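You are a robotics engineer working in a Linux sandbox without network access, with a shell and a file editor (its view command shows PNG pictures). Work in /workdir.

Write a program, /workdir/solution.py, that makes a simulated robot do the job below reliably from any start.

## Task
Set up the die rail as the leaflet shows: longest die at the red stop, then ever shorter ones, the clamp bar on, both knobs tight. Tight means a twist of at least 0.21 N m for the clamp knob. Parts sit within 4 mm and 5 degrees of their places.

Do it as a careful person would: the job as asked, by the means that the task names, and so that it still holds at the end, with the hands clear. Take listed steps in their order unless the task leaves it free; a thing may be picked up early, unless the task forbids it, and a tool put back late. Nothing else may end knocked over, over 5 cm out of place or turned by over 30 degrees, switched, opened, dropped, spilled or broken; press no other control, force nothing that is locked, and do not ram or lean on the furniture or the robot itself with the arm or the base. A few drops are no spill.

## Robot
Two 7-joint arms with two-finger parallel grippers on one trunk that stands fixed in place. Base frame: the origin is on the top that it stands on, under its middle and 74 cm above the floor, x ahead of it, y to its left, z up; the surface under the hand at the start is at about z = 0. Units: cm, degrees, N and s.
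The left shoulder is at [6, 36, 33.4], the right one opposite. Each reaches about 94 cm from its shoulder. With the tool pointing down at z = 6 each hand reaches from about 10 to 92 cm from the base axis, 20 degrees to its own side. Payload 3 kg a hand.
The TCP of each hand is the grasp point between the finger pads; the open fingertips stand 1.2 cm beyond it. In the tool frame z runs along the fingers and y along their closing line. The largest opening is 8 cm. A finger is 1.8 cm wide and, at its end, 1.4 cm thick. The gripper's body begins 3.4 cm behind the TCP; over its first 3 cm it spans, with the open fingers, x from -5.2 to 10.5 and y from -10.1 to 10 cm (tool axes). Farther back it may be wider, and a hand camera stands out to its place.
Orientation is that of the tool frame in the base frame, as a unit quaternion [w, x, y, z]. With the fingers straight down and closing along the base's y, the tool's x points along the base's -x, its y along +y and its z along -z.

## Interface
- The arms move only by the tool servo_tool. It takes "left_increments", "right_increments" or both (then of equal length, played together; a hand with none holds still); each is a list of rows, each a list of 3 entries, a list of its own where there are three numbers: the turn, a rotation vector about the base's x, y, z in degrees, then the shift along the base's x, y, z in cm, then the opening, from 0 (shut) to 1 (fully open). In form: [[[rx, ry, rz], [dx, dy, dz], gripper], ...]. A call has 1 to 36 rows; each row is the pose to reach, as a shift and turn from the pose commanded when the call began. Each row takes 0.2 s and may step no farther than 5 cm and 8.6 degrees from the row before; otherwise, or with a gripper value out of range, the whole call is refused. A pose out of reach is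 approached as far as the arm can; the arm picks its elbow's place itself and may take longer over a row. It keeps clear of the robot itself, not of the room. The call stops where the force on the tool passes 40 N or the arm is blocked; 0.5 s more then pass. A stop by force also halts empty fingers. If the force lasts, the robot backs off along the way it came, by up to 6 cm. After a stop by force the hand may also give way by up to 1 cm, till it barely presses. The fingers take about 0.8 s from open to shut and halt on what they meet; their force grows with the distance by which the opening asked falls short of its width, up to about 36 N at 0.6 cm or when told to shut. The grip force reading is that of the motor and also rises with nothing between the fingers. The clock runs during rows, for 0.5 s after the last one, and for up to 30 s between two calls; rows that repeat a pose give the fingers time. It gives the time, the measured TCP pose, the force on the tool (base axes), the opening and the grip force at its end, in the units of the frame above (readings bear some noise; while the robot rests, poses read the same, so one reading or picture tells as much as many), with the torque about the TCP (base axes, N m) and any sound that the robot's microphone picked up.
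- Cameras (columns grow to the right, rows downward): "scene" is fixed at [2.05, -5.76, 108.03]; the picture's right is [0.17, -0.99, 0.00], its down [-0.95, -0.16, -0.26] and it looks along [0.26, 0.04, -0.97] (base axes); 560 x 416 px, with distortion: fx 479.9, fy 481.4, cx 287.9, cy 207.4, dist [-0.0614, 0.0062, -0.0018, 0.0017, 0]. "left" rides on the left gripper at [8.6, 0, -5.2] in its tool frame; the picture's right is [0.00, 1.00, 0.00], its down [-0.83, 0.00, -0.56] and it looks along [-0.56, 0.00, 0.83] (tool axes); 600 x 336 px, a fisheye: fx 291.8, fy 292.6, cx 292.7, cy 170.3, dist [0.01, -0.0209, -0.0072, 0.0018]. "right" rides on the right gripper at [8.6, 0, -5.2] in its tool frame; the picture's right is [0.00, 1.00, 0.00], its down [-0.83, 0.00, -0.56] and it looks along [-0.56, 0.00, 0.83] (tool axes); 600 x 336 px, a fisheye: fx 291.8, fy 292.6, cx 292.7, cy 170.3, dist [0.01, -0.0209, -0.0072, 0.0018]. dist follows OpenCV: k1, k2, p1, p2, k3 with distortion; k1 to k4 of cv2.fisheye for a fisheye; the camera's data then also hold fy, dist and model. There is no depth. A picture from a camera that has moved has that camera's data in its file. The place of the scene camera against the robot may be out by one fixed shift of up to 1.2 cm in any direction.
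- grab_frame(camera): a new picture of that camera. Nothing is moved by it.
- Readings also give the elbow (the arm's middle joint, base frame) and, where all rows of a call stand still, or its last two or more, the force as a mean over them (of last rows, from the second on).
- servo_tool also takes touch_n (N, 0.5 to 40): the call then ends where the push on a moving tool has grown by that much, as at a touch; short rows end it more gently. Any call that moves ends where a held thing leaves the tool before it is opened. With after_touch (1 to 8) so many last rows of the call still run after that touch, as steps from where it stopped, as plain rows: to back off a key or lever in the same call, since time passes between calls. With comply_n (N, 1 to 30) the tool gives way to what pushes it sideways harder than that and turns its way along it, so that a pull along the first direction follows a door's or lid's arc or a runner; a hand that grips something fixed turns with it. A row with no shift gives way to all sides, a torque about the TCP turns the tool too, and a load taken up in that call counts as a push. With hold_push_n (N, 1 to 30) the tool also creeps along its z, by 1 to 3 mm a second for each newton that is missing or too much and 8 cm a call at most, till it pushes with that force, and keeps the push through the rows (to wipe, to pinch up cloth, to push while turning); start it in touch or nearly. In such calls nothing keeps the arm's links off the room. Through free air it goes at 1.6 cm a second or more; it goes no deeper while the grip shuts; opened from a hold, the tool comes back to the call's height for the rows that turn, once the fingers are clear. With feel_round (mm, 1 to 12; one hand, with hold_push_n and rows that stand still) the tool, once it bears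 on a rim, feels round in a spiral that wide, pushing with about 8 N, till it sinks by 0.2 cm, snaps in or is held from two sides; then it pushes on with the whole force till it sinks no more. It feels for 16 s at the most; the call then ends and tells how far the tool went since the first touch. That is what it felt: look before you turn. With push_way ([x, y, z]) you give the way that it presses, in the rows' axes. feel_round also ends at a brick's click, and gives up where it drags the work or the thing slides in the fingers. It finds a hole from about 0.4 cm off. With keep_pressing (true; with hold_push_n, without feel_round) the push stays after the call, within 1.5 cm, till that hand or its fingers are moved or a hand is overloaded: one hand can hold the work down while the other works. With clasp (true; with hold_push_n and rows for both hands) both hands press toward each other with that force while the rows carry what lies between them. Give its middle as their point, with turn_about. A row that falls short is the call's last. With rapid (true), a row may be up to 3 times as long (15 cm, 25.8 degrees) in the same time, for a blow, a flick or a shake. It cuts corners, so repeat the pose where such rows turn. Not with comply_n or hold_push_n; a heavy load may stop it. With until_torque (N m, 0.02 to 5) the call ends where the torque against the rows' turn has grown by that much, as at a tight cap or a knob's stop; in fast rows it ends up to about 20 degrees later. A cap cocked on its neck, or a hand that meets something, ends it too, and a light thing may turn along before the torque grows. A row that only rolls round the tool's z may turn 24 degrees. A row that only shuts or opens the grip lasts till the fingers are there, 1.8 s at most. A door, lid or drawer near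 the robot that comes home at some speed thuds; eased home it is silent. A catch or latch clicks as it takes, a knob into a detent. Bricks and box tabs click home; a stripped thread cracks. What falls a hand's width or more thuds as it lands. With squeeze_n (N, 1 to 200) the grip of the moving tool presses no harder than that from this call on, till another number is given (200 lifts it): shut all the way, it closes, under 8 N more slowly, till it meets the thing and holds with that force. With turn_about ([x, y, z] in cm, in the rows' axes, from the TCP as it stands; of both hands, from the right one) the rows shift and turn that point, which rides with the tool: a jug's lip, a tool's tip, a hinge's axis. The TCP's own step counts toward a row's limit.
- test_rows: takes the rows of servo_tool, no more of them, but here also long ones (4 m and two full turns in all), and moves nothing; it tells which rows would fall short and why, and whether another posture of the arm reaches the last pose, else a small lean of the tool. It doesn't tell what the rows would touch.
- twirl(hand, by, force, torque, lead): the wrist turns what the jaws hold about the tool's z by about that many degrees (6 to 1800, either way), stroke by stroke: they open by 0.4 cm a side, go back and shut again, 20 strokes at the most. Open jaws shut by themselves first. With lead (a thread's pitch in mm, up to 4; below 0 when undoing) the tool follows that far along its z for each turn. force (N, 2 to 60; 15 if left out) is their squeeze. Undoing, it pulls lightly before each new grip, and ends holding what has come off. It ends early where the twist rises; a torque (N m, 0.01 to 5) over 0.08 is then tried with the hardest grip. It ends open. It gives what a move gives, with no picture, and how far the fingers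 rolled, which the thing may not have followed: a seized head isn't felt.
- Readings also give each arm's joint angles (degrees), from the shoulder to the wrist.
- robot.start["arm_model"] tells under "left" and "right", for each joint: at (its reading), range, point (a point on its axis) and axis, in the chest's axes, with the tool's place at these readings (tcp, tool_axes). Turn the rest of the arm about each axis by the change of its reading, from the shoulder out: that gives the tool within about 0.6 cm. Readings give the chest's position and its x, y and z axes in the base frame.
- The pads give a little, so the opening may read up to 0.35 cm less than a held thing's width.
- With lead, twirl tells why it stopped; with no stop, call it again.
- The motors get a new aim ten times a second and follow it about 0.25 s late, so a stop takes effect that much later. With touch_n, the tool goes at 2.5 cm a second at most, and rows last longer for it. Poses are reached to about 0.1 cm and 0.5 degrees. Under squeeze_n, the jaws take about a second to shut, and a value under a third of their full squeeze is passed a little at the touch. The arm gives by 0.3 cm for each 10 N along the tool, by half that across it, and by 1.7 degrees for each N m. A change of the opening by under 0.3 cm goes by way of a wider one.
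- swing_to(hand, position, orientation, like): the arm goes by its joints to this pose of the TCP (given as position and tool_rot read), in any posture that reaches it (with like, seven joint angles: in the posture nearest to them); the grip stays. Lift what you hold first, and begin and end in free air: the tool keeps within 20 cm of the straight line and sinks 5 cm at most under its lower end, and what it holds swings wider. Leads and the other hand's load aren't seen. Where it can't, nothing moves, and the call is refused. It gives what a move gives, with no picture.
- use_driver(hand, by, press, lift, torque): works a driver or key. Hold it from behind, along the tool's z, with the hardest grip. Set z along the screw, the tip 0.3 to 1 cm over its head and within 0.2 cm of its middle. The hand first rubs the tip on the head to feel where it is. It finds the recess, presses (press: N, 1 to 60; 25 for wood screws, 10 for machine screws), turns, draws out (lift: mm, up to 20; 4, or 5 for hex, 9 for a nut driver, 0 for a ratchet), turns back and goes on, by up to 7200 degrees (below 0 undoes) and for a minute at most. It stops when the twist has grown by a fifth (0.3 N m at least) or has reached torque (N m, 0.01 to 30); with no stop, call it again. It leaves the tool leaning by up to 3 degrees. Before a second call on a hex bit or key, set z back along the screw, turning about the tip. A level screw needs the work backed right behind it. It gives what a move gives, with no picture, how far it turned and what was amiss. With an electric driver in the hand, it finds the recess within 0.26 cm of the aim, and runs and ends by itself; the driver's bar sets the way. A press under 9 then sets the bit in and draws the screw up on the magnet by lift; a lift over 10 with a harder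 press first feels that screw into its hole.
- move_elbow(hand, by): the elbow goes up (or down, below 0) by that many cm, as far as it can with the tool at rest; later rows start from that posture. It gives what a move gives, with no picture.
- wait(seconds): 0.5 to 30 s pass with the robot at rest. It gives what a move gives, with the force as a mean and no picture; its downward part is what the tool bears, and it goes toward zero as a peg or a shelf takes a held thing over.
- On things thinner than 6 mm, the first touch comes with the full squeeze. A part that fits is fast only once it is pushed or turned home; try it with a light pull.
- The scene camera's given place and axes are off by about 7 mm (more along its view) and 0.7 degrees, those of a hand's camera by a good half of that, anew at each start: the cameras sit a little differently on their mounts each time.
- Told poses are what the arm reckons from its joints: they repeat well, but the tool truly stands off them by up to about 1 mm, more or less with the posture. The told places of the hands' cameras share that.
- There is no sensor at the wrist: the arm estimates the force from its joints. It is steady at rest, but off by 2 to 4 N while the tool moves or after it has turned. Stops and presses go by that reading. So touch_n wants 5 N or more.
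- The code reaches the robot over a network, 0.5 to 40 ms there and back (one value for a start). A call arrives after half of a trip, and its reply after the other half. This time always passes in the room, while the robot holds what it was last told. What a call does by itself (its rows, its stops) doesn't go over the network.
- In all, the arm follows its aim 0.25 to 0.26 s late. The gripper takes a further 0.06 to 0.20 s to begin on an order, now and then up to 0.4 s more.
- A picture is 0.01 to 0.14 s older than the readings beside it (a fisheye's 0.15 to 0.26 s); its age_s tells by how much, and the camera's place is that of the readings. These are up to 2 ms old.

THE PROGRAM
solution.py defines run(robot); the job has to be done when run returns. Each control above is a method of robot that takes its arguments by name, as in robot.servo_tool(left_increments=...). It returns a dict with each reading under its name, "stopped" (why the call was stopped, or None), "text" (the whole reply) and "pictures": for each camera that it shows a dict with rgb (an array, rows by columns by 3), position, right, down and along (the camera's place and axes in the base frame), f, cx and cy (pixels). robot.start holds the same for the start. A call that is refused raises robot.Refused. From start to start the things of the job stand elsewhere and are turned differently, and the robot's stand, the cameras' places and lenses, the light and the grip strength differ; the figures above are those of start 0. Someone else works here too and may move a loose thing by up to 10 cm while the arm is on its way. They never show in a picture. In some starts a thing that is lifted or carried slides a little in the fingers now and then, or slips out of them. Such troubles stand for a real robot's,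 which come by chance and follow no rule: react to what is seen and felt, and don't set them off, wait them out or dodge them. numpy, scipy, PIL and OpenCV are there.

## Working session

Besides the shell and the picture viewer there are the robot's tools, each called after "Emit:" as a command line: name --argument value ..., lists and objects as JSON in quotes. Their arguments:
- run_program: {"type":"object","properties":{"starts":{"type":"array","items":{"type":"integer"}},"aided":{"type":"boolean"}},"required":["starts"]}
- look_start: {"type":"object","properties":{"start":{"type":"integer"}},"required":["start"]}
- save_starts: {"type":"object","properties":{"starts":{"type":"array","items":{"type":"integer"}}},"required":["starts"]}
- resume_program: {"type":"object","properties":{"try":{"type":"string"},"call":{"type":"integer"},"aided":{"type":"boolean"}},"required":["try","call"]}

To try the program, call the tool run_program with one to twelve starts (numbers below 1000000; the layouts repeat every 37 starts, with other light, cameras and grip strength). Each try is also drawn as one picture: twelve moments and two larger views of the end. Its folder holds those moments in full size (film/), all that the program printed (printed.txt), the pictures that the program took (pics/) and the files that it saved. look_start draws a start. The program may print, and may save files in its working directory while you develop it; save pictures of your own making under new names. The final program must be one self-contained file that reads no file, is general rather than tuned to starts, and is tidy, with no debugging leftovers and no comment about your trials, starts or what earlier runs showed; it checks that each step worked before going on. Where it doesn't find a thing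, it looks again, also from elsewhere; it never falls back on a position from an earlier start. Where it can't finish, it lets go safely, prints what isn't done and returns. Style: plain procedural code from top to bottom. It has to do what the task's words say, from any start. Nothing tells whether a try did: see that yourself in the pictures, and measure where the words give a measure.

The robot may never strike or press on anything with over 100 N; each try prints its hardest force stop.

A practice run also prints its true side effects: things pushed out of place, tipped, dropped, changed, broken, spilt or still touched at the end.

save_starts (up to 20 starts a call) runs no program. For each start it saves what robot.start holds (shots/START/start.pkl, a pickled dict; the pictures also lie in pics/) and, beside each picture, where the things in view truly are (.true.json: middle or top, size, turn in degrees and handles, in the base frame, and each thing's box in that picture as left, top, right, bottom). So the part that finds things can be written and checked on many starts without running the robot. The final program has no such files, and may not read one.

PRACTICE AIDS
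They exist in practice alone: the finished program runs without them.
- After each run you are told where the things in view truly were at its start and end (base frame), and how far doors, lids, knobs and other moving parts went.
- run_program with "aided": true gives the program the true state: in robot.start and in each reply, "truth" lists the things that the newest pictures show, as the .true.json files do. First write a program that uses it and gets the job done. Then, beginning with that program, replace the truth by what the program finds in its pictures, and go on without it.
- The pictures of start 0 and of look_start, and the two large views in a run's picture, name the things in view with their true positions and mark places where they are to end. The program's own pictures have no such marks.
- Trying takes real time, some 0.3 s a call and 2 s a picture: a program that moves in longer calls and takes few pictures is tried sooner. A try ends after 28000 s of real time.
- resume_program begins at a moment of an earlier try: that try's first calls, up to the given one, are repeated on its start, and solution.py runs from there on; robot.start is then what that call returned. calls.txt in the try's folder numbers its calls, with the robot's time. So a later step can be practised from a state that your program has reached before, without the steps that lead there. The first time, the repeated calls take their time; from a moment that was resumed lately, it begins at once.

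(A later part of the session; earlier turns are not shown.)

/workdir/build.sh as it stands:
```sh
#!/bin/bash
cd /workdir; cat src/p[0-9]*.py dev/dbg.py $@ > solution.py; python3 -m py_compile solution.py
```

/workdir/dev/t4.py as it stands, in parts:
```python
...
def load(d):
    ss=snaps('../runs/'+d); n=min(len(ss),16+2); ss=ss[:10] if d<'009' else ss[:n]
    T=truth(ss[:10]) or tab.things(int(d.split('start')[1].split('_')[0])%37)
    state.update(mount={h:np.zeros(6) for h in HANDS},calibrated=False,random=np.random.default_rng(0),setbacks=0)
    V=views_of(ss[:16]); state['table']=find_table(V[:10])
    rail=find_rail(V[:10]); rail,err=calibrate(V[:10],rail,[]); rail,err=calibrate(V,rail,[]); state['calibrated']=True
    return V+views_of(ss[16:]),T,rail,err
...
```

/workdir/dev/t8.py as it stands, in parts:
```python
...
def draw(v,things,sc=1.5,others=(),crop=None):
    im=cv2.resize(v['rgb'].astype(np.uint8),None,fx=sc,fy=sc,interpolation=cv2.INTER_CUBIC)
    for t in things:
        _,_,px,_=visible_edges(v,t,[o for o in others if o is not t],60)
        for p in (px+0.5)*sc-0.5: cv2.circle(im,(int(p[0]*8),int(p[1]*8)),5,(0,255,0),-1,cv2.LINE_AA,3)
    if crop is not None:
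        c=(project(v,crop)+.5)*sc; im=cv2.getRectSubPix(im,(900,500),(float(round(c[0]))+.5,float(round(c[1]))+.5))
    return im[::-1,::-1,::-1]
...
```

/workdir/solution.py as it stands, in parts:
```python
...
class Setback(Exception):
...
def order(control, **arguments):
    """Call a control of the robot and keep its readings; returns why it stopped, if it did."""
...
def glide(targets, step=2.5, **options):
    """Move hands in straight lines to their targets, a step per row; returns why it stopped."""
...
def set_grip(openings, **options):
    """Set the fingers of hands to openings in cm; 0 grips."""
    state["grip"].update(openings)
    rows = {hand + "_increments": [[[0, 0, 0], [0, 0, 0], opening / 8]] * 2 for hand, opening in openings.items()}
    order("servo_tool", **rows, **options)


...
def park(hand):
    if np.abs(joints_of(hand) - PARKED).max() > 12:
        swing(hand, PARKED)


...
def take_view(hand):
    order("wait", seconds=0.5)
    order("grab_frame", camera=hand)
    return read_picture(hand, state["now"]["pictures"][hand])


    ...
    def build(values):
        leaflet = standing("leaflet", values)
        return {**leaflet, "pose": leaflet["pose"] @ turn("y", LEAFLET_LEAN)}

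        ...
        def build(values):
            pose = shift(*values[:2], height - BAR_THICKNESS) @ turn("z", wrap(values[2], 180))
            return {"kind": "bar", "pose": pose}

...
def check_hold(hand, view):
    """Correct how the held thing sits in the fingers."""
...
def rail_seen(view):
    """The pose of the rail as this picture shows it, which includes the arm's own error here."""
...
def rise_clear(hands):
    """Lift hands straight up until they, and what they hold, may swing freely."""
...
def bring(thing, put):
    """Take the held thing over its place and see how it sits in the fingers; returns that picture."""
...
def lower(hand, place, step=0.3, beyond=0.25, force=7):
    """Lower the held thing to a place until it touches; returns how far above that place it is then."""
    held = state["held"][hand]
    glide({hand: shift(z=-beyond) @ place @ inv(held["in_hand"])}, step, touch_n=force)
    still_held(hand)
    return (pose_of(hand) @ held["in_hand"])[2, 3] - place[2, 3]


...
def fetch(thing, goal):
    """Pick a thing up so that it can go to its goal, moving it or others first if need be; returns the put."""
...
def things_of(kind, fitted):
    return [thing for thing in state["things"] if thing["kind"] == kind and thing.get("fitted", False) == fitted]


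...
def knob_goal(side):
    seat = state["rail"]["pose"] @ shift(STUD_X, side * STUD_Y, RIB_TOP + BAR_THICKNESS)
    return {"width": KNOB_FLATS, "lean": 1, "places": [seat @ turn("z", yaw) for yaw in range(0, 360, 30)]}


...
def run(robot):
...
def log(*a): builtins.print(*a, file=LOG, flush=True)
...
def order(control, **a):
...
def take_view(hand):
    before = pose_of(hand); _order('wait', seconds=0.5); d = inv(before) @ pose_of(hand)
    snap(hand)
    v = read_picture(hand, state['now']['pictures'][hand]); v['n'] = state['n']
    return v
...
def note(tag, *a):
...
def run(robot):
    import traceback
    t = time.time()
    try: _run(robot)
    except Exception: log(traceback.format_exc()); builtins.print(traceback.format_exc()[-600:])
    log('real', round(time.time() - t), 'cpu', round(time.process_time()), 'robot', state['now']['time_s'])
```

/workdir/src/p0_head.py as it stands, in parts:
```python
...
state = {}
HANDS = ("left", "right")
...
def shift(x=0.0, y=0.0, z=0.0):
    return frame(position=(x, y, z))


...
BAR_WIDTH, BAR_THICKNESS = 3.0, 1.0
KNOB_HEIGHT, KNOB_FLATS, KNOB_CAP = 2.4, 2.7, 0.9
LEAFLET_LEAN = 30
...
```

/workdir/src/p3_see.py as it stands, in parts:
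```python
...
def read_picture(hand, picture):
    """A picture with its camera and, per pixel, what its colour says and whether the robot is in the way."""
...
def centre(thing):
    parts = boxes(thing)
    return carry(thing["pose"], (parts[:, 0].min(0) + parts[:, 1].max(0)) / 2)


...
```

```bash
cd /workdir; cat src/p7_carry.py src/p8_job.py dev/dbg.py; grep -B12 Traceback runs/012_start21/log.txt | head -40;  grep -B8 Traceback runs/012_start7/log.txt | head -40
```

```text
# ---------------------------------------------------------------- picking up and putting down

def rise(hands, height):
    glide({hand: shift(z=height) @ pose_of(hand) for hand in hands})


def rise_clear(hands):
    """Lift hands straight up until they, and what they hold, may swing freely."""
    targets = {}
    for hand in hands:
        pose, held = pose_of(hand), state["held"][hand]
        low = carry(pose, np.concatenate([HAND_BODY, finger_points(opening_of(hand))]))[:, 2].min()
        if held:
            low = min(low, lowest({**held, "pose": pose @ held["in_hand"]}))
        if low < FREE_HEIGHT - 0.5:
            targets[hand] = shift(z=FREE_HEIGHT - low) @ pose
    if targets:
        glide(targets)


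def still_held(hand):
    thing = state["held"][hand]
    if abs(opening_of(hand) + 0.15 - thing["width"]) > 0.45:
        state["held"][hand] = None
        raise Setback(f"the {name(thing)} is no longer in the fingers")


def close_on(thing, hands, width):
    set_grip({hand: 0 for hand in hands})
    if any(abs(opening_of(hand) + 0.15 - width) > 0.35 for hand in hands):
        raise Setback(f"the fingers missed the {name(thing)}")
    for hand in hands:
        state["held"][hand] = thing
    thing["width"] = width


def let_go(hands, opening):
    set_grip({hand: opening for hand in hands})
    for hand in hands:
        state["held"][hand] = None


def pick_up(thing, pick):
    hand, grip = pick["hand"], pick["grip"]
    park(OTHER[hand])
    set_grip({hand: pick["opening"]})
    swing(hand, pick["posture"])
    locate(thing, [take_view(hand)])
    target = thing["pose"] @ grip["pose"]
    if hand_gap(target, pick["opening"], obstacles(all_but(thing))) < LEAST_GAP - 0.25:
        raise Setback(f"there is no room round the {name(thing)}")
    glide({hand: shift(z=6.5) @ target})
    glide({hand: target}, 0.5, touch_n=9)
    if pose_of(hand)[2, 3] > target[2, 3] + 0.3:
        raise Setback(f"the hand met something above the {name(thing)}")
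    close_on(thing, [hand], grip["width"])
    thing["in_hand"] = inv(pose_of(hand)) @ target @ inv(grip["pose"])
    thing["pick"] = pick
    glide({hand: shift(z=1.5) @ pose_of(hand)}, 0.5)
    rise_clear([hand])
    still_held(hand)


def bring(thing, put):
    """Take the held thing over its place and see how it sits in the fingers; returns that picture."""
    hand = put["hand"]
    swing(hand, put["posture"])
    still_held(hand)
    view = take_view(hand)
    check_hold(hand, view)
    return view


def lower(hand, place, step=0.3, beyond=0.25, force=7):
    """Lower the held thing to a place until it touches; returns how far above that place it is then."""
    held = state["held"][hand]
    glide({hand: shift(z=-beyond) @ place @ inv(held["in_hand"])}, step, touch_n=force)
    still_held(hand)
    return (pose_of(hand) @ held["in_hand"])[2, 3] - place[2, 3]


def put_down(thing, put):
    hand, place = put["hand"], put["place"]
    bring(thing, put)
    if glide({hand: shift(z=1) @ place @ inv(thing["in_hand"])}, 0.5, touch_n=10) or lower(hand, place, 0.15) > 0.4:
        raise Setback(f"the {name(thing)} met something on its way down")
    thing["pose"] = place
    thing.pop("slot", None)
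    let_go([hand], put["opening"])
    glide({hand: shift(z=2) @ pose_of(hand)}, 0.7)
    rise_clear([hand])


def fetch(thing, goal):
    """Pick a thing up so that it can go to its goal, moving it or others first if need be; returns the put."""
    for _ in range(6):
        moved, pick, put, last = plan_next_move(thing, goal)
        note("plan", moved, pick, put, last)
        pick_up(moved, pick)
        if last:
            return put
        put_down(moved, put)
    raise Setback(f"the {name(thing)} can't be brought to the rail")


# ---------------------------------------------------------------- the job

def things_of(kind, fitted):
    return [thing for thing in state["things"] if thing["kind"] == kind and thing.get("fitted", False) == fitted]


def die_goal(die):
    """The die's place in the slot, behind all longer ones."""
    along = STOP_Y - sum(length for length in DIE_LENGTHS if length > die["length"]) - die["length"] / 2
    return {"width": DIE_BODY, "lean": 31,
            "places": [state["rail"]["pose"] @ shift(0, along, SEAT_Z) @ turn("z", yaw) for yaw in (90, -90)]}


def fit_die(die):
    put = fetch(die, die_goal(die))
    hand, seat = put["hand"], inv(state["rail"]["pose"]) @ put["place"]
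    rail = rail_seen(bring(die, put))
    last = die["length"] == DIE_LENGTHS[-1]

    def tool(back, up):
        return rail @ shift(0, -back, up) @ seat @ inv(die["in_hand"])

    glide({hand: tool(0.6, 5.8)})
    if glide({hand: tool(0.6, 3.0)}, 0.5, touch_n=9):
        raise Setback(f"the {name(die)} met something over the rail")
    view = take_view(hand)
    check_hold(hand, view)
    rail = rail_seen(view)
    back = 0.4
    if last:
        glide({hand: tool(-0.2, 3.0)}, 0.06, touch_n=6)
        back = (inv(rail) @ tool(0, 3.0) - inv(rail) @ pose_of(hand))[1, 3] + 0.15
    glide({hand: tool(back, 3.0 if last else 1.7)}, 0.5)
    if lower(hand, rail @ shift(0, -back) @ seat, 0.2) > 0.35:
        raise Setback(f"the {name(die)} does not go into the slot")
    up = (pose_of(hand) @ die["in_hand"])[2, 3] - SEAT_Z + 0.08
    glide({hand: tool(back, up)})
    glide({hand: tool(-0.2, up)}, 0.08, touch_n=6)
    die["pose"] = put["place"]
    let_go([hand], put["opening"])
    glide({hand: shift(z=4) @ pose_of(hand)}, 1)
    rise_clear([hand])
    view = take_view(hand)
    found, share = fit_edges([view], die, lambda t, v: {**t, "pose": shift(*v) @ t["pose"]}, (0.1, 0.3, 0.3), (8, 5, 3, 2, 2), all_but(die))
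    note("seated", die, found, share, [view])
    die["fitted"] = True


def bar_goal():
    """The bar's resting place on top of the dies, where both hands can get at its ends."""
    return {"width": BAR_WIDTH, "lean": 31,
            "places": [state["rail"]["pose"] @ shift(z=SEAT_Z + DIE_HEIGHT) @ turn("z", yaw) for yaw in (0, 180)]}


def take_bar_ends(bar):
    """Grip both ends of the bar, each camera looking in from outside; returns the bar's pose in each hand."""
    if bar["pose"][1, 1] < 0:
        bar["pose"] = bar["pose"] @ turn("z", 180)
    holds = {"left": pad_pose((0, 16.3, PAD_HALF), -90, 0), "right": pad_pose((0, -16.3, PAD_HALF), 90, 0)}
    solid, posture = obstacles(all_but(bar)), PARKED
    set_grip(dict.fromkeys(HANDS, 6))
    park("right")
    for hand in HANDS:
        posture, _ = best_posture(hand, [shift(z=up) @ bar["pose"] @ holds[hand] for up in (5, -3)], solid, posture)
        if posture is None:
            raise Setback(f"the {hand} hand can't reach its end of the bar")
        swing(hand, posture)
    targets = {}
    for hand in HANDS:
        locate(bar, [take_view(hand)])
        targets[hand] = bar["pose"] @ holds[hand]
    glide({hand: shift(z=2) @ targets[hand] for hand in HANDS})
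    if glide(targets, 0.4, touch_n=10):
        raise Setback("a hand met something at the end of the bar")
    close_on(bar, HANDS, BAR_WIDTH)
    return {hand: inv(pose_of(hand)) @ targets[hand] @ inv(holds[hand]) for hand in HANDS}


def fit_bar(bar):
    put_down(bar, fetch(bar, bar_goal()))
    in_hand = take_bar_ends(bar)
    rail = state["rail"]["pose"]
    misses = {hand: np.zeros(3) for hand in HANDS}

    def tools(x, height):
        return {hand: shift(*misses[hand]) @ rail @ shift(STUD_X + x, 0, height) @ inv(in_hand[hand]) for hand in HANDS}

    rise(HANDS, 0.6)
    glide(tools(-0.4, 7.6), 0.7)
    glide(tools(-0.4, 6.3), 0.5, touch_n=10)
    glide(tools(0, 6.3), 0.2)
    for hand, side in zip(HANDS, (1, -1)):
        view = take_view(hand)
        bar["in_hand"] = in_hand[hand]
        check_hold(hand, view)
        hole = carry(view["tool"] @ bar["in_hand"], (0, side * STUD_Y, 0))
        stud = carry(rail_seen(view), (STUD_X, side * STUD_Y, 6.3))
        misses[hand] = stud - hole + view["tool"][:3, 3] - tools(0, 6.3)[hand][:3, 3]
        note("miss", hand, (stud - hole).round(2), misses[hand].round(2))
    misses["left"][1] = misses["right"][1] = (misses["left"][1] + misses["right"][1]) / 2
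    glide(tools(0, 6.0), 0.2)
    glide(tools(0, RIB_TOP - 0.2), 0.15, touch_n=10)
    above = max(pose_of(hand)[2, 3] - target[2, 3] for hand, target in tools(0, RIB_TOP).items())
    if above > 0.35:
        raise Setback("the bar does not go over the studs")
    let_go(HANDS, 4)
    bar.update(pose=rail @ shift(STUD_X, 0, RIB_TOP), fitted=True)
    rise_clear(HANDS)


def knob_goal(side):
    seat = state["rail"]["pose"] @ shift(STUD_X, side * STUD_Y, RIB_TOP + BAR_THICKNESS)
    return {"width": KNOB_FLATS, "lean": 1, "places": [seat @ turn("z", yaw) for yaw in range(0, 360, 30)]}


def fit_knob(knob, side):
    put = fetch(knob, knob_goal(side))
    hand, seat = put["hand"], inv(state["rail"]["pose"]) @ put["place"]
    rail = rail_seen(bring(knob, put))
    glide({hand: rail @ shift(z=2.2) @ seat @ inv(knob["in_hand"])})
    view = take_view(hand)
    check_hold(hand, view)
    rail = rail_seen(view)
    glide({hand: rail @ shift(z=1.2) @ seat @ inv(knob["in_hand"])}, 0.4)
    note("above", lower(hand, rail @ seat, 0.1, 0, 6))
    for _ in range(3):
        stopped = order("twirl", hand=hand, by=1800, force=15, torque=0.3, lead=1.25)
        if stopped:
            break
    state["held"][hand] = None
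    state["grip"][hand] = 5
    knob.update(pose=put["place"], fitted=True)
    set_grip({hand: 4})
    rise_clear([hand])
    take_view(hand)


def run(robot):
    state.update(robot=robot, now=robot.start, things=[], held=dict.fromkeys(HANDS), grip=dict.fromkeys(HANDS, 8),
                 mount={hand: np.zeros(6) for hand in HANDS}, calibrated=False, setbacks=0,
                 random=np.random.default_rng(0))
    glide({hand: shift(z=max(0, 36 - pose_of(hand)[2, 3])) @ pose_of(hand) for hand in HANDS})
    take_stock()
    note("stock")
    for die in sorted(things_of("die", False), key=lambda die: -die["length"]):
        fit_die(die)
    fit_bar(things_of("bar", False)[0])
    for knob, side in zip(sorted(things_of("knob", False), key=lambda knob: -knob["pose"][1, 3]), (1, -1)):
        fit_knob(knob, side)
    for hand in HANDS:
        park(hand)


# ---- development aids
import pickle, time, json, builtins
LOG = open('log.txt', 'w')
def log(*a): builtins.print(*a, file=LOG, flush=True)
_order = order
def order(control, **a):
    t = time.time()
    try:
        r = _order(control, **a)
    except Setback as e:
        log('   !!', e, {k: np.round(v, 1).tolist() for k, v in a.items() if k in ('position', 'like')}); raise
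    if state.get('verbose', True) and control not in ('grab_frame', 'test_rows'):
        hs = [h for h in HANDS if h + '_increments' in a or a.get('hand') == h]
        n = state['now']
        log('   .', control, round(n['time_s'], 1), {k: v for k, v in a.items() if 'incre' not in k and k not in ('position', 'orientation', 'like', 'hand')} or '',
              *[f"{h[0]} {n[h+'_position']} F{n[h+'_force']} M{n[h+'_moment']} w{n[h+'_gripper_width']} J{np.round(n[h+'_joint angles']).astype(int).tolist()}" for h in hs], (r or '')[:60].replace('the force on the tool changed','TOUCH') if control != 'twirl' else r,
              *[l for l in n['text'].split('\n') if not l.startswith(('stopped in row', 'left', 'right', 'chest', 'time_s', 'truth', 'pictures'))])
    return r
def snap(hand, tag=''):
    order('grab_frame', camera=hand)
    state['n'] = state.get('n', 0) + 1
    p = dict(state['now']['pictures'][hand]); p['rgb'] = cv2.imencode('.png', p['rgb'])[1]
    pickle.dump(dict(pic=p, hand=hand, now={k: v for k, v in state['now'].items() if k != 'pictures'}), open(f"s{state['n']:03d}{tag}.pkl", 'wb'))
_take_view = take_view
def take_view(hand):
    before = pose_of(hand); _order('wait', seconds=0.5); d = inv(before) @ pose_of(hand)
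    snap(hand)
    v = read_picture(hand, state['now']['pictures'][hand]); v['n'] = state['n']
    return v
def bare():
    return {k: v for k, v in state.items() if k not in ('robot', 'now')}
def note(tag, *a):
    if tag in ('locate', 'hold', 'rail', 'seated'):
        thing, found, share, views = a
        d = found['pose'] @ inv(thing['pose']); c = centre(found)
        dc = c - centre(thing); rv = rotation_vector(d)
        if tag == 'hold': dc = dc @ views[0]['tool'][:3, :3]; rv = rv @ views[0]['tool'][:3, :3]
        T = [t for t in state['now'].get('truth') or [] if t['name'].endswith(thing['kind'])]
        tt = min(T, key=lambda t: norm(c - t['centre'])) if T else None
        log(tag, f"s{views[0]['n']}", name(thing), 'moved', dc.round(2), rv.round(1), 'share', round(share, 2), 'at', c.round(2), round(heading(found['pose'][:, 0]), 1),
            *(['| err', (c - tt['centre']).round(2), tt['yaw'], tt['tilt']] if tt else []))
        pickle.dump(dict(tag=tag, thing=thing, found=found, state=bare(), views=[v['n'] for v in views]), open(f"f{views[0]['n']:03d}{tag}.pkl", 'wb'))
    elif tag == 'plan':
        th, pick, put, last = a; g = pick['grip']
        log('PLAN', name(th), pick['hand'], 'w', g['width'], 'open', pick['opening'], 'at', g['pose'][:3, 3].round(1), 'lean', round(lean_of(pick['place'] @ g['pose'])), round(lean_of(put['place'] @ g['pose'])), 'costs', round(pick['cost'], 1), round(put['cost'], 1), 'goal' if last else put['place'][:2, 3].round())
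    elif tag == 'stock':
        log('STOCK', {h: m.round(2).tolist() for h, m in state['mount'].items()})
        for t in state['things']: log('  ', name(t), t.get('rest', ''), t.get('slot', ''), centre(t).round(2), round(heading(t['pose'][:, 0]), 1), t.get('fitted', ''))
    else: log(tag.upper(), *a)
_run = run
def run(robot):
    import traceback
    t = time.time()
    try: _run(robot)
    except Exception: log(traceback.format_exc()); builtins.print(traceback.format_exc()[-600:])
    log('real', round(time.time() - t), 'cpu', round(time.process_time()), 'robot', state['now']['time_s'])
   . servo_tool 431.2  l [31.58, 16.36, 7.21] F[-1.0, 13.6, -0.4] M[-0.01, 0.25, -0.25] w3.0 J[17, 2, 19, 169, -5, 9, -49] r [31.52, -16.44, 7.23] F[-0.9, -13.6, -1.0] M[-0.26, -0.37, 0.22] w3.0 J[17, 2, 18, 169, -7, 9, -47] 
   . servo_tool 435.2 {'touch_n': 10} l [31.58, 16.38, 5.0] F[-0.9, -0.6, -3.5] M[0.01, -0.28, -0.23] w3.0 J[23, 9, 10, 167, -18, 5, -40] r [31.52, -16.36, 4.98] F[0.9, -0.4, -0.4] M[0.24, 0.09, -0.21] w3.0 J[23, 9, 9, 167, -22, 5, -36] stopped in row 18 (right hand): the force on the tool change
   . servo_tool 436.6  l [31.58, 16.38, 4.99] F[-0.3, -0.7, -1.5] M[-0.21, -0.04, -0.28] w3.99 J[22, 9, 10, 167, -18, 5, -40] r [31.52, -16.36, 4.98] F[1.0, -0.9, 0.0] M[0.12, -0.1, -0.17] w3.99 J[23, 9, 9, 167, -22, 5, -36] 
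   . servo_tool 437.9  l [31.55, 16.39, 12.23] F[-0.3, 0.1, -0.7] M[-0.18, -0.24, -0.02] w3.99 J[18, -11, 23, 170, 13, 21, -61] r [31.59, -16.39, 12.22] F[0.3, -0.6, -0.8] M[0.06, 0.11, -0.02] w3.99 J[18, -11, 23, 170, 11, 21, -59] 
PLAN knob right w 2.7 open 5.300000000000001 at [ 0. -0.  2.] lean 0 0 costs 0.1 0.3 goal
   . swing_to 441.4  l [42.58, 45.81, 61.63] F[-2.8, -2.1, 6.3] M[0.08, -0.17, -0.92] w3.99 J[-15, -28, 0, 105, 0, 100, -15] 
   . servo_tool 442.5  r [31.53, -16.39, 12.21] F[0.9, -1.2, 0.3] M[0.18, 0.01, -0.05] w5.29 J[18, -11, 23, 170, 11, 21, -59] 
   . swing_to 444.9  r [42.33, 13.69, 13.05] F[0.5, -0.8, -0.2] M[0.14, -0.13, -0.18] w5.29 J[45, 27, 10, 113, -7, 41, -123] 
locate s53 knob moved [ 0.09 -0.15  0.  ] [ 0.   0.  -1.2] share 0.83 at [42.39 13.5   1.2 ] 0.0 | err [-0.01 -0.1   0.  ] -60.0 0
   . servo_tool 447.1  r [42.29, 13.51, 8.56] F[1.9, -0.7, 1.5] M[0.15, 0.02, -0.15] w5.29 J[45, 32, 9, 113, -8, 35, -121] 
   . servo_tool 450.6 {'touch_n': 9} r [42.43, 13.47, 2.05] F[-1.0, -0.6, -0.3] M[-0.03, -0.07, 0.02] w5.29 J[46, 40, 8, 110, -10, 30, -120] 
   . servo_tool 452.0  r [42.43, 13.47, 2.05] F[-1.0, -0.7, -0.3] M[-0.01, -0.12, -0.03] w3.0 J[46, 40, 8, 110, -10, 30, -120] 
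Traceback (most recent call last):
PLAN 30 mm die right w 1.6 open 4.2 at [-0.7  0.   4.2] lean 30 30 costs 1.9 2.3 goal
   . swing_to 228.3  l [42.54, 45.82, 61.59] F[1.1, -4.1, 0.6] M[0.59, 0.09, -0.03] w2.59 J[-14, -28, -1, 105, 0, 100, -15] 
   . servo_tool 229.4  r [42.6, -45.79, 61.65] F[2.2, -4.7, 1.8] M[0.22, 0.46, -0.12] w4.19 J[-14, -28, 0, 105, 0, 100, -15] 
   . swing_to 233.1  r [23.21, -50.6, 15.13] F[2.1, -6.0, 1.8] M[-0.09, 0.5, -0.02] w4.19 J[59, 76, -99, 162, 64, 106, -27] 
locate s31 30 mm die moved [-0.06 -0.01  0.  ] [0.  0.  0.4] share 0.9 at [ 22.99 -49.89   2.6 ] 103.7 | err [0.09 0.01 0.  ] 103.0 0
   . servo_tool 235.5  r [23.13, -50.52, 10.74] F[2.6, -8.0, 3.0] M[0.08, 0.64, -0.04] w4.19 J[57, 75, -90, 162, 72, 102, -28] 
   . servo_tool 239.0 {'touch_n': 9} r [23.18, -50.59, 4.11] F[-0.3, 0.8, 2.6] M[-0.13, -0.06, 0.08] w4.19 J[52, 74, -75, 160, 83, 96, -30] 
   . servo_tool 240.7  r [23.18, -50.59, 4.1] F[0.1, 1.1, 2.3] M[-0.19, -0.06, 0.07] w0.0 J[52, 74, -75, 160, 83, 96, -30] 
Traceback (most recent call last):
```

```bash
cd /workdir; cat dev/t8.py dev/t6.py dev/mont.py dev/common.py dev/t5.py; ls runs/012_start21 | head -30; grep -h -A12 '"name": "clamp knob' shots/0/pics/*scene*.true.json | head -50; python3 - <<'E'
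import json,glob
f=glob.glob('/workdir/shots/0/pics/*scene*.true.json')[0]
print(open(f).read()[:2500])
E
```

```text
from t4 import *
def draw(v,things,sc=1.5,others=(),crop=None):
    im=cv2.resize(v['rgb'].astype(np.uint8),None,fx=sc,fy=sc,interpolation=cv2.INTER_CUBIC)
    for t in things:
        _,_,px,_=visible_edges(v,t,[o for o in others if o is not t],60)
        for p in (px+0.5)*sc-0.5: cv2.circle(im,(int(p[0]*8),int(p[1]*8)),5,(0,255,0),-1,cv2.LINE_AA,3)
    if crop is not None:
        c=(project(v,crop)+.5)*sc; im=cv2.getRectSubPix(im,(900,500),(float(round(c[0]))+.5,float(round(c[1]))+.5))
    return im[::-1,::-1,::-1]
if __name__=='__main__':
  for d in sys.argv[1:]:
    V,T,rail,err=load(d); ss=snaps('../runs/'+d); print(d,err,*[m.round(2) for m in state['mount'].values()])
    for i,v in enumerate(V[:16]):
        f,sh=fit_edges([v],rail,lambda t,x:{**t,'pose':shift(x[0],x[1],x[3])@t['pose']@turn('z',x[2])},(.5,.5,1,.5),(5,3,2,2),(),45)
        a=edge_agreement([v],rail,[])
        if len(a)>50: print(i,v['hand'],(f['pose'][:3,3]-rail['pose'][:3,3]).round(2),round(heading(f['pose'][:,0]),2),round(sh,2),a.mean().round(2),ss[i]['pic'].get('age_s'))
    cv2.imwrite('v.png',np.vstack([np.hstack([draw(V[i],[rail]) for i in r]) for r in ((10,13),(11,14),(12,15))]))
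from t4 import *
import t5
d=sys.argv[1]; V,T,rail,err=load(d)
W=[k for k in t5.world(int(d.split('start')[1])%37) if k['kind']=='die']
rows=[]
for k in W:
    vs=nearest_views(V,centre(k),7); row=[]
    for v in vs:
        p=project(v,centre(k)).round().astype(int); p=(float(p[0]),float(p[1]))
        c=cv2.resize(cv2.getRectSubPix(v['rgb'],(65,65),p),None,fx=2,fy=2); s=cv2.resize(np.dstack([cv2.getRectSubPix(v['solid'].astype(np.float32),(65,65),p)*255]*3),None,fx=2,fy=2)
        m=cv2.resize(cv2.getRectSubPix(silhouette(v,[k]).astype(np.uint8),(65,65),p),None,fx=2,fy=2); cv2.drawContours(s,cv2.findContours(m,cv2.RETR_EXTERNAL,1)[0],-1,(255,0,0),1)
        row.append(np.hstack([c,s]))
    rows.append(np.hstack(row+[row[0]*0]*(7-len(row))))
cv2.imwrite('v.png',np.vstack(rows)[...,::-1].clip(0,255).astype(np.uint8))
import cv2,numpy as np,glob,sys
def mont(fs,out='/workdir/dev/v.png',cols=2,sc=1.5,flip=True):
    ims=[]
    for f in fs:
        im=cv2.imread(f)
        if flip and 'scene' not in f: im=im[::-1,::-1]
        im=cv2.resize(im,(int(600*sc),int(336*sc)),interpolation=cv2.INTER_CUBIC)
        cv2.putText(im,f.split('/')[-1],(5,20),0,.6,(0,255,255),2); ims.append(im)
    while len(ims)%cols: ims.append(ims[0]*0)
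    cv2.imwrite(out,np.vstack([np.hstack(ims[i:i+cols]) for i in range(0,len(ims),cols)]))
if __name__=='__main__':
    d=sys.argv[1]; fs=[f for f in sorted(glob.glob(d+'/pics/*.png')) if not f.split('/')[-1].startswith('000')]
    idx=eval(sys.argv[2]); cols=int(sys.argv[3]) if len(sys.argv)>3 else 2
    mont([fs[i] for i in idx if i<len(fs)],cols=cols,sc=3/cols)
import pickle,glob,json,sys,time
def parts(*names): return ''.join(open('/workdir/src/'+n).read() for n in names)
def snaps(d):
    import cv2
    out=[]
    for f in sorted(glob.glob(d+'/s[0-9]*.pkl')):
        s=pickle.load(open(f,'rb')); s['pic']['rgb']=cv2.imdecode(s['pic']['rgb'],1); s['file']=f; out.append(s)
    return out
LEN={'seventy':7,'fifty':5,'forty':4,'thirty':3,'twenty five':2.5,'twenty':2,'fifteen':1.5}
def truth(ss):
    out={}
    for s in ss:
        for t in s['now'].get('truth',[]) or []:
            t=t if isinstance(t,dict) else None
            if t: out[(t['name'],tuple(t['centre']))]=t
    return list(out.values())
from common import *
import tab
exec(parts('p0_head.py','p1_arm.py','p2_plan.py','p3_see.py','p4_find.py','p6_choose.py'))
def world(s,flip=0):
    K=[]
    for t in tab.things(s):
        n=t['name']; c=t['centre']; kind=n.split()[-1]
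        if kind=='die':
            L=LEN[n.replace(' millimetre die','')]
            if t['tilt']==0: d=resting_die('foot',(c[0],c[1],t['yaw'],L),c[2]-2.6)
            elif t['tilt']>95: d=resting_die('side',(c[0],c[1],t['yaw']+flip-(90 if L==5 else 0),L))
            else: d=resting_die('end',(c[0],c[1],t['yaw']+flip,L))
            K.append(d)
        elif kind=='leaflet':
            P=shift(c[0],c[1])@turn('z',t['yaw']+90)@shift(-9.7); K.append(dict(kind=kind,pose=P@turn('y',30)))
        elif kind=='knob': K.append(standing(kind,(c[0],c[1],t['yaw'])))
        else: K.append(standing(kind,(c[0],c[1],t['yaw']+90)))
    return K
def rail_of(s):
    import cv2
    P=pickle.load(open(f'/workdir/shots/{s}/start.pkl','rb'))['pictures']['scene']; im=P['rgb'].astype(float)
    red=((im[...,0]-im[...,1])/(im[...,0]+im[...,1]+12)>0.35).astype(np.uint8)
    n,lab,st,ce=cv2.connectedComponentsWithStats(red); out=[]
    for (u,v),a in zip(ce[1:],st[1:,4]):
        r=np.array(P['right'])*(u-P['cx'])/P['f']+np.array(P['down'])*(v-P['cy'])/P['f']+P['along']; p=P['position']+r*(4.3-P['position'][2])/r[2]
        if a>15 and 20<p[0]<37.5: out.append(p[:2]-(0.7,13.5))
    return max(out,key=lambda p:p[1]) if out else None
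def desc(p): 
    g=p['grip']; T=p['place']@g['pose']
    return f"{p['hand'][0]} w{g['width']} at{g['pose'][:3,3].round(1).tolist()} lean{lean_of(T):.0f} c{p['cost']:.1f}"
if __name__=='__main__':
  for s in eval(sys.argv[1]):
    r=rail_of(s); r=(34,0) if r is None else r
    rail=standing('rail',(*r,0)); K=world(s)
    state.update(things=[rail]+K,random=np.random.default_rng(0),setbacks=0,table=np.minimum(np.minimum(72-GRID[...,0],GRID[...,0]-5),66-np.abs(GRID[...,1]-r[1])))
    t0=time.time(); out=[]; y=STOP_Y
    for L in list(DIE_LENGTHS)+['bar','knob','knob']:
        ds=[k for k in K if (k.get('length')==L or k['kind']==L) and not k.get('fitted')]
        if L=='bar': goal=dict(width=3.0,lean=31,places=[rail['pose']@shift(0,0,7)@turn('z',a) for a in (0,180)])
        elif L=='knob':
            yk=-16.5 if any(k.get('fitted') and k['kind']=='knob' for k in K) else 16.5
            goal=dict(width=2.7,lean=1,places=[rail['pose']@shift(-2.4,yk,4.8)@turn('z',a) for a in range(0,360,30)])
        else: goal=dict(width=1.6,lean=31,places=[rail['pose']@shift(0,y-L/2,SEAT_Z)@turn('z',a) for a in (90,-90)]); y-=L
        if not ds:
            if L not in('bar','knob'): state['things'].append(dict(kind='die',length=L,pose=goal['places'][0],fitted=True))
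            continue
        d=ds[0]
        for i in range(4):
            try: th,pick,put,last=plan_next_move(d,goal)
            except Setback as e: out.append('FAIL '+str(e)); break
            if not last or pick['cost']+put['cost']+pick['grip']['cost']>7: out.append(f"{name(th)}@{centre(th)[:2].round().tolist()}: {desc(pick)} -> {'goal' if last else put['place'][:2,3].tolist()} lean{lean_of(put['place']@put['grip']['pose']):.0f} c{put['cost']:.1f}")
            th['pose']=put['place']
            if last: break
        d['pose']=goal['places'][0] if L!='bar' else rail['pose']@shift(-2.4,0,3.8); d['fitted']=True
    print(s,np.round(r,1),f'{time.time()-t0:.0f}s'); [print('    ',o) for o in out]
calls.txt
f019locate.pkl
f020hold.pkl
f020rail.pkl
f021hold.pkl
f021rail.pkl
f022seated.pkl
f023locate.pkl
f024hold.pkl
f024rail.pkl
f025hold.pkl
f025rail.pkl
f026seated.pkl
f027locate.pkl
f028hold.pkl
f028rail.pkl
f029hold.pkl
f029rail.pkl
f030seated.pkl
f031locate.pkl
f032hold.pkl
f032rail.pkl
f033hold.pkl
f033rail.pkl
f034seated.pkl
f035locate.pkl
f036hold.pkl
f036rail.pkl
f037hold.pkl
f037rail.pkl
{"time_s": 0.0, "things": [{"name": "seventy millimetre die", "centre": [23.1, 32.1, 2.6], "size": [7.0, 3.0, 5.2], "yaw": 118.0, "tilt": 0, "foot_top_z": [0.0, 5.2], "box": [128, 196, 165, 219]}, {"name": "fifty millimetre die", "centre": [18.6, -34.5, 2.6], "size": [5.0, 3.0, 5.2], "yaw": -110.0, "tilt": 0, "foot_top_z": [0.0, 5.2], "box": [420, 268, 449, 291]}, {"name": "forty millimetre die", "centre": [26.9, 19.9, 2.6], "size": [4.0, 3.0, 5.2], "yaw": 116.0, "tilt": 0, "foot_top_z": [0.0, 5.2], "box": [191, 192, 213, 211]}, {"name": "thirty millimetre die", "centre": [27.3, -43.4, 2.6], "size": [3.0, 3.0, 5.2], "yaw": -31.0, "tilt": 0, "foot_top_z": [0.0, 5.2], "box": [466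, 238, 489, 257]}, {"name": "twenty five millimetre die", "centre": [26.3, -21.9, 1.3], "size": [2.5, 3.0, 5.2], "yaw": 157.0, "tilt": 90, "foot_top_z": [0.0, 2.5], "box": [371, 225, 392, 248]}, {"name": "twenty millimetre die", "centre": [21.2, 44.7, 1.0], "size": [2.0, 3.0, 5.2], "yaw": 1.0, "tilt": 90, "foot_top_z": [0.0, 2.0], "box": [87, 195, 103, 219]}, {"name": "fifteen millimetre die", "centre": [48.7, -36.1, 2.6], "size": [1.5, 3.0, 5.2], "yaw": -167.0, "tilt": 0, "foot_top_z": [0.0, 5.2], "box": [446, 146, 462, 160]}, {"name": "clamp bar", "centre": [15.1, -2.4, 0.5], "size": [36.0, 3.0, 1.0], "yaw": 83.0, "tilt": 0, "foot_top_z": [0.0, 1.0], "box": [211, 240, 367, 300]}, {"name": "clamp knob", "centre": [45.0, 7.1, 1.2], "size": [3.2, 3.2, 2.4], "yaw": -91.0, "tilt": 0, "foot_top_z": [0.0, 2.4], "box": [265, 132, 279, 146]}, {"name": "clamp knob", "centre": [46.1, -11.9, 1.2], "size": [3.2, 3.2, 2.4], "yaw": 72.0, "tilt": 0, "foot_top_z": [0.0, 2.4], "box": [345, 141, 357, 154]}, {"name": "die leaflet", "centre": [61.3, 5.6, 13.3], "size": [42.0, 19.3, 26.5], "yaw": -94.0, "tilt": 0, "foot_top_z": [0.0, 26.5], "box": [198, -13, 399, 136]}, {"name": "die holder", "centre": [35.0, 33.5, 1.1], "size": [23.0, 5.0, 2.2], "yaw": -90.0, "tilt": 0, "foot_top_z": [0.0, 2.2], "box": [106, 142, 205, 179]}, {"name": "die holder", "centre": [35.0, -33.5, 1.1], "size": [23.0, 5.0, 2.2], "yaw": -90.0, "tilt": 0, "foot_top_z": [0.0, 2.2], "box": [384, 189, 488, 229]}]}
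{"time_s": 0.0, "things": [{"name": "seventy millimetre die", "centre": [23.1, 32.1, 2.6], "size": [7.0, 3.0, 5.2], "yaw": 118.0, "tilt": 0, "foot_top_z": [0.0, 5.2], "box": [128, 196, 165, 219]}, {"name": "fifty millimetre die", "centre": [18.6, -34.5, 2.6], "size": [5.0, 3.0, 5.2], "yaw": -110.0, "tilt": 0, "foot_top_z": [0.0, 5.2], "box": [420, 268, 449, 291]}, {"name": "forty millimetre die", "centre": [26.9, 19.9, 2.6], "size": [4.0, 3.0, 5.2], "yaw": 116.0, "tilt": 0, "foot_top_z": [0.0, 5.2], "box": [191, 192, 213, 211]}, {"name": "thirty millimetre die", "centre": [27.3, -43.4, 2.6], "size": [3.0, 3.0, 5.2], "yaw": -31.0, "tilt": 0, "foot_top_z": [0.0, 5.2], "box": [466, 238, 489, 257]}, {"name": "twenty five millimetre die", "centre": [26.3, -21.9, 1.3], "size": [2.5, 3.0, 5.2], "yaw": 157.0, "tilt": 90, "foot_top_z": [0.0, 2.5], "box": [371, 225, 392, 248]}, {"name": "twenty millimetre die", "centre": [21.2, 44.7, 1.0], "size": [2.0, 3.0, 5.2], "yaw": 1.0, "tilt": 90, "foot_top_z": [0.0, 2.0], "box": [87, 195, 103, 219]}, {"name": "fifteen millimetre die", "centre": [48.7, -36.1, 2.6], "size": [1.5, 3.0, 5.2], "yaw": -167.0, "tilt": 0, "foot_top_z": [0.0, 5.2], "box": [446, 146, 462, 160]}, {"name": "clamp bar", "centre": [15.1, -2.4, 0.5], "size": [36.0, 3.0, 1.0], "yaw": 83.0, "tilt": 0, "foot_top_z": [0.0, 1.0], "box": [211, 240, 367, 300]}, {"name": "clamp knob", "centre": [45.0, 7.1, 1.2], "size": [3.2, 3.2, 2.4], "yaw": -91.0, "tilt": 0, "foot_top_z": [0.0, 2.4], "box": [265, 132, 279, 146]}, {"name": "clamp knob", "centre": [46.1, -11.9, 1.2], "size": [3.2, 3.2, 2.4], "yaw": 72.0, "tilt": 0, "foot_top_z": [0.0, 2.4], "box": [345, 141, 357, 154]}, {"name": "die leaflet", "centre": [61.3, 5.6, 13.3], "size": [42.0, 19.3, 26.5], "yaw": -94.0, "tilt": 0, "foot_top_z":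 [0.0, 26.5], "box": [198, -13, 399, 136]}, {"name": "die holder", "centre": [35.0, 33.5, 1.1], "size": [23.0, 5.0, 2.2], "yaw": -90.0, "tilt": 0, "foot_top_z": [0.0, 2.2], "box": [106, 142, 205, 179]}, {"name": "die holder", "centre": [35.0, -33.5, 1.1], "size": [23.0, 5.0, 2.2], "yaw": -90.0, "tilt": 0, "foot_top_z": [0.0, 2.2], "box": [384, 189, 488, 229]}]}
```

```bash
cd /workdir/dev; cat t4.py | head -40; cat > t9.py <<'E'
from t4 import *
import t8
def view_of(d,n,st=None):
    s=pickle.load(open(glob.glob(f'../runs/{d}/s{n:03d}*.pkl')[0],'rb')); s['pic']['rgb']=cv2.imdecode(s['pic']['rgb'],1)
    state['now']=s['now']; return read_picture(s['hand'],s['pic'])
def note_of(d,n,tag):
    f=pickle.load(open(f'../runs/{d}/f{n:03d}{tag}.pkl','rb')); state.update(f['state']); return f,view_of(d,n)
if __name__=='__main__':
    f,v=note_of(sys.argv[1],int(sys.argv[2]),sys.argv[3]); sc=float(sys.argv[4]) if len(sys.argv)>4 else 6
    a=t8.draw(v,[],sc,crop=centre(f['found'])); b=t8.draw(v,[f['found']],sc,crop=centre(f['found']))
    cv2.imwrite('v.png',np.hstack([a,b]))
E
python3 t9.py 012_start21 53 locate 8
```

```text
from common import *
import tab
exec(parts('p0_head.py','p1_arm.py','p2_plan.py','p3_see.py','p4_find.py','p5_look.py','p6_choose.py'))
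def note(*a): pass
import os
PA,PB,PC=eval(os.environ.get("P","0.4,1,1.5"))
def views_of(ss):
    V=[]
    for s in ss: state['now']=s['now']; V.append(read_picture(s['hand'],s['pic']))
    return V
def overlay(view,things,sc=1.5):
    im=cv2.resize(np.where(view['open'][...,None],view['rgb'],view['rgb']*.5).astype(np.uint8),None,fx=sc,fy=sc)
    for t in things:
        m=cv2.resize(silhouette(view,[t]).astype(np.uint8),None,fx=sc,fy=sc); cv2.drawContours(im,cv2.findContours(m,cv2.RETR_EXTERNAL,1)[0],-1,(0,255,0),1)
    return im[::-1,::-1,::-1]
def load(d):
    ss=snaps('../runs/'+d); n=min(len(ss),16+2); ss=ss[:10] if d<'009' else ss[:n]
    T=truth(ss[:10]) or tab.things(int(d.split('start')[1].split('_')[0])%37)
    state.update(mount={h:np.zeros(6) for h in HANDS},calibrated=False,random=np.random.default_rng(0),setbacks=0)
    V=views_of(ss[:16]); state['table']=find_table(V[:10])
    rail=find_rail(V[:10]); rail,err=calibrate(V[:10],rail,[]); rail,err=calibrate(V,rail,[]); state['calibrated']=True
    return V+views_of(ss[16:]),T,rail,err
if __name__=='__main__':
  for d in sys.argv[1:]:
    t0=time.time(); V,T,rail,err=load(d); t2=time.time()
    K=[rail]; K.append(find_leaflet(V[:10],K)); K.append(find_bar(V[:16],K)); K+=find_knobs(V[:16],K); K+=find_holders(V[:16],K); t3=time.time()
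    K+=find_dies(V,K,7); E=[]; out=[]
    for k in K[2:]:
        c=centre(k); tt=min([t for t in T if t['name'].endswith(k['kind'])],key=lambda t:norm(c-t['centre'])); e=c-tt['centre']; E.append(e)
        dl=k['length']-LEN[tt['name'].replace(' millimetre die','')] if k['kind']=='die' else 0
        dy=wrap(heading(k['pose'][:,0])-tt['yaw']+(90 if k['kind'] in('bar','holder') else 0),60 if k['kind']=='knob' else 90 if k.get('rest') in('side','end') else 180) if k.get('rest')!='end' else 0
        bad=norm(e[:2])>0.25 or abs(e[2])>0.2 or abs(dl)>0.15 or abs(dy)>3
        if bad: out.append(f"   {k['kind']} {k.get('rest','')} {k.get('slot','')} L{k.get('length',0):.2f} {e.round(2)} dyaw {dy:.1f} | {tt['name'][:12]} t{tt['tilt']}")
    print(d,'rail',rail['pose'][:2,3].round(2),round(err,2),'n',[sum(k['kind']==n for k in K) for n in('die','knob','holder')],'bias',np.median(E,0)[:2].round(2),'t',np.diff([t0,t2,t3,time.time()]).round()); [print(o) for o in out]
    cv2.imwrite('v.png',np.vstack([np.hstack([overlay(V[i],K) for i in r]) for r in ((1,2),(6,8))]))
```

View /workdir/dev/v.png

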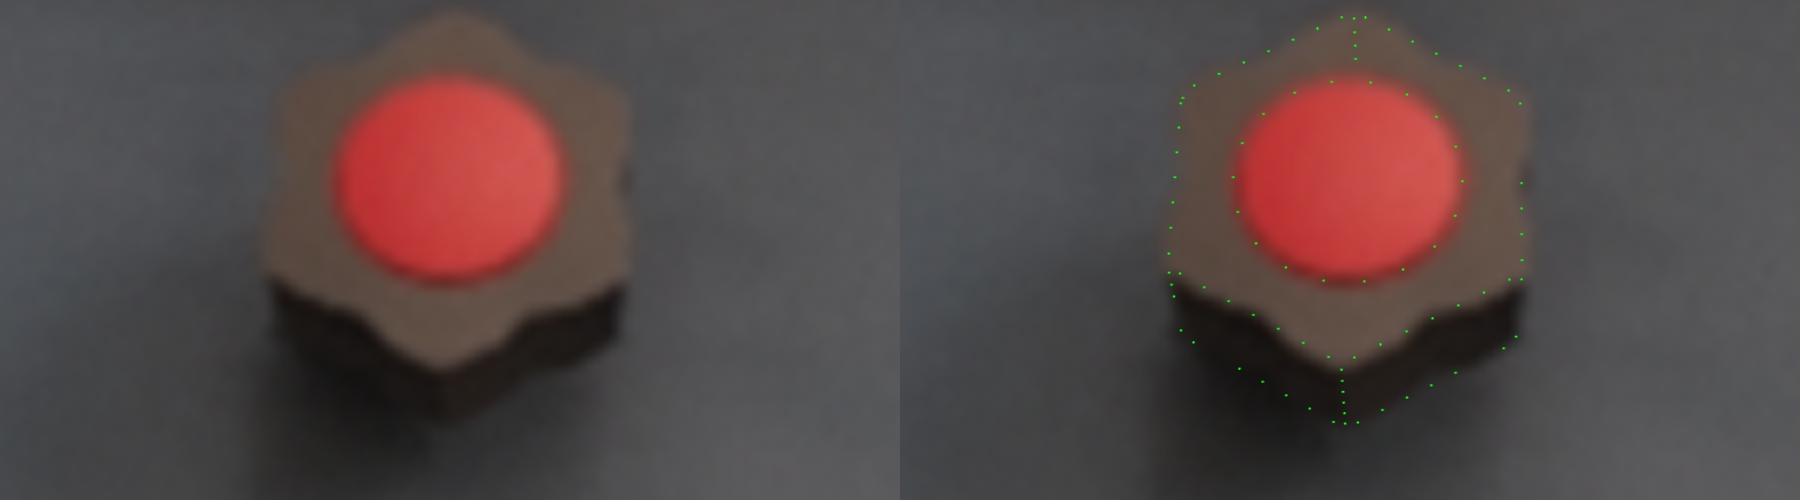

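```bash
cd /workdir; tail -16 runs/012_start21/calls.txt | cut -c1-150; ls runs/012_start21 | grep -v pkl; ls runs
```

```text
276 428.8 s wait
277 428.8 s grab_frame
278 429.9 s wait
279 430.0 s grab_frame
280 431.2 s servo_tool
281 435.2 s servo_tool
282 436.6 s servo_tool
283 437.9 s servo_tool
284 441.4 s swing_to
285 442.5 s servo_tool
286 444.9 s swing_to
287 445.9 s wait
288 445.9 s grab_frame
289 447.1 s servo_tool
290 450.6 s servo_tool
291 452.0 s servo_tool
calls.txt
film
film.png
log.txt
pics
printed.txt
solution.py
002_start1
004_start0
005_start0
006_start0
007_start0
008_start17
008_start22
008_start25
008_start29
008_start32
008_start33
009_start21
010_start0
010_start13
010_start15
010_start17
010_start2
010_start20
010_start22
010_start26
010_start32
010_start33
010_start35
010_start9
011_start21
012_start21
012_start7
```

```bash
cd /workdir; sed -i 's/KNOB_HEIGHT, KNOB_FLATS, KNOB_CAP = 2.4, 2.7, 0.9/KNOB_HEIGHT, KNOB_WIDTH, KNOB_CAP = 2.4, 3.0, 0.92/' src/p0_head.py; sed -i 's/KNOB_FLATS/KNOB_WIDTH/g' src/*.py; sed -i 's/width=2.7/width=3.0/' dev/t5.py
cat > dev/res.py <<'E'
# usage: res.py state.pkl body.py  -> builds solution.py that resumes with that state
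import sys,pickle,base64,zlib,subprocess
f=pickle.load(open(sys.argv[1],'rb')); st=f['state'] if 'state' in f else f
blob=base64.b64encode(zlib.compress(pickle.dumps(st))).decode()
open('/tmp/extra.py','w').write(f'''
import base64,zlib
def _run(robot):
    state.update(pickle.loads(zlib.decompress(base64.b64decode("{blob}"))))
    state.update(robot=robot, now=robot.start, n=100)
    body()
'''+open(sys.argv[2]).read())
subprocess.run(['/workdir/build.sh','/tmp/extra.py'])
E
cat > dev/b1.py <<'E'
def body():
    for knob, side in zip(sorted(things_of("knob", False), key=lambda knob: -knob["pose"][1, 3]), (1, -1)):
        put = fetch(knob, knob_goal(side))
        hand, seat = put["hand"], inv(state["rail"]["pose"]) @ put["place"]
        rail = rail_seen(bring(knob, put))
        glide({hand: rail @ shift(z=2.2) @ seat @ inv(knob["in_hand"])})
        view = take_view(hand)
        check_hold(hand, view)
        rail = rail_seen(view)
        glide({hand: rail @ shift(z=1.2) @ seat @ inv(knob["in_hand"])}, 0.4)
        note("above", lower(hand, rail @ seat, 0.1, 0, 6))
        take_view(hand)
        for by in (360, 1800, 1800, 360):
            stopped = order("twirl", hand=hand, by=by, force=15, torque=0.3, lead=1.25)
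            log(state['now']['text'].split('truth')[0]); log([t for t in state['now'].get('truth') or [] if 'knob' in t['name']])
            take_view(hand)
            if stopped and 'twist' in stopped: break
        state["held"][hand] = None
        knob.update(pose=put["place"], fitted=True)
        set_grip({hand: 4})
        rise_clear([hand])
        take_view(hand)
    for hand in HANDS: park(hand)
E
python3 dev/res.py runs/012_start21/f053locate.pkl dev/b1.py; ls -la solution.py
```

```text
-rw-r--r-- 1 agent agent 86833 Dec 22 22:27 solution.py
```

Emit:
resume_program --try "012_start21" --call 288 --aided true

```text
start 21: the program ran to its end; ended at 698 s after 69 calls; force stops 0; side effects: none; picture: runs/013_start21/film.png
truly, at the start (base frame, cm): seventy millimetre die middle [26.6, 40.0, 2.6], turned -67.0 degrees; fifty millimetre die middle [34.9, -27.9, 2.6], turned -151.0 degrees; forty millimetre die middle [23.5, 28.5, 2.6], turned 31.0 degrees; thirty millimetre die middle [28.2, -36.4, 2.6], turned 50.0 degrees; twenty five millimetre die middle [27.8, -21.9, 2.6], turned -61.0 degrees; twenty millimetre die middle [27.4, 49.0, 2.6], turned 59.0 degrees; fifteen millimetre die middle [45.0, -39.4, 3.6], turned -90.0 degrees; clamp bar middle [18.6, 2.3, 0.5], turned -88.0 degrees; clamp knob middle [42.4, 13.6, 1.2], turned -60.0 degrees; clamp knob middle [47.8, -3.8, 1.2], turned -131.0 degrees; die leaflet middle [63.9, -2.1, 13.3], turned -94.0 degrees; die holder middle [35.0, 33.5, 1.1], turned -90.0 degrees; die holder middle [45.0, -35.6, 1.1], turned -90.0 degrees
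truly, at the end (base frame, cm): seventy millimetre die middle [34.0, 9.1, 4.4], turned 90.0 degrees; fifty millimetre die middle [34.0, 3.1, 4.4], turned 90.0 degrees; forty millimetre die middle [34.0, -1.4, 4.4], turned 90.0 degrees; thirty millimetre die middle [34.0, -4.9, 4.4], turned 90.0 degrees; twenty five millimetre die middle [34.0, -7.6, 4.4], turned -90.0 degrees; twenty millimetre die middle [34.0, -9.9, 4.4], turned -90.0 degrees; fifteen millimetre die middle [34.0, -11.7, 4.4], turned 90.0 degrees; clamp bar middle [31.6, 0.0, 4.3], turned -90.0 degrees; clamp knob middle [31.6, 16.5, 6.0], turned -10.0 degrees; clamp knob middle [14.5, -11.4, 1.5], turned -174.0 degrees
```

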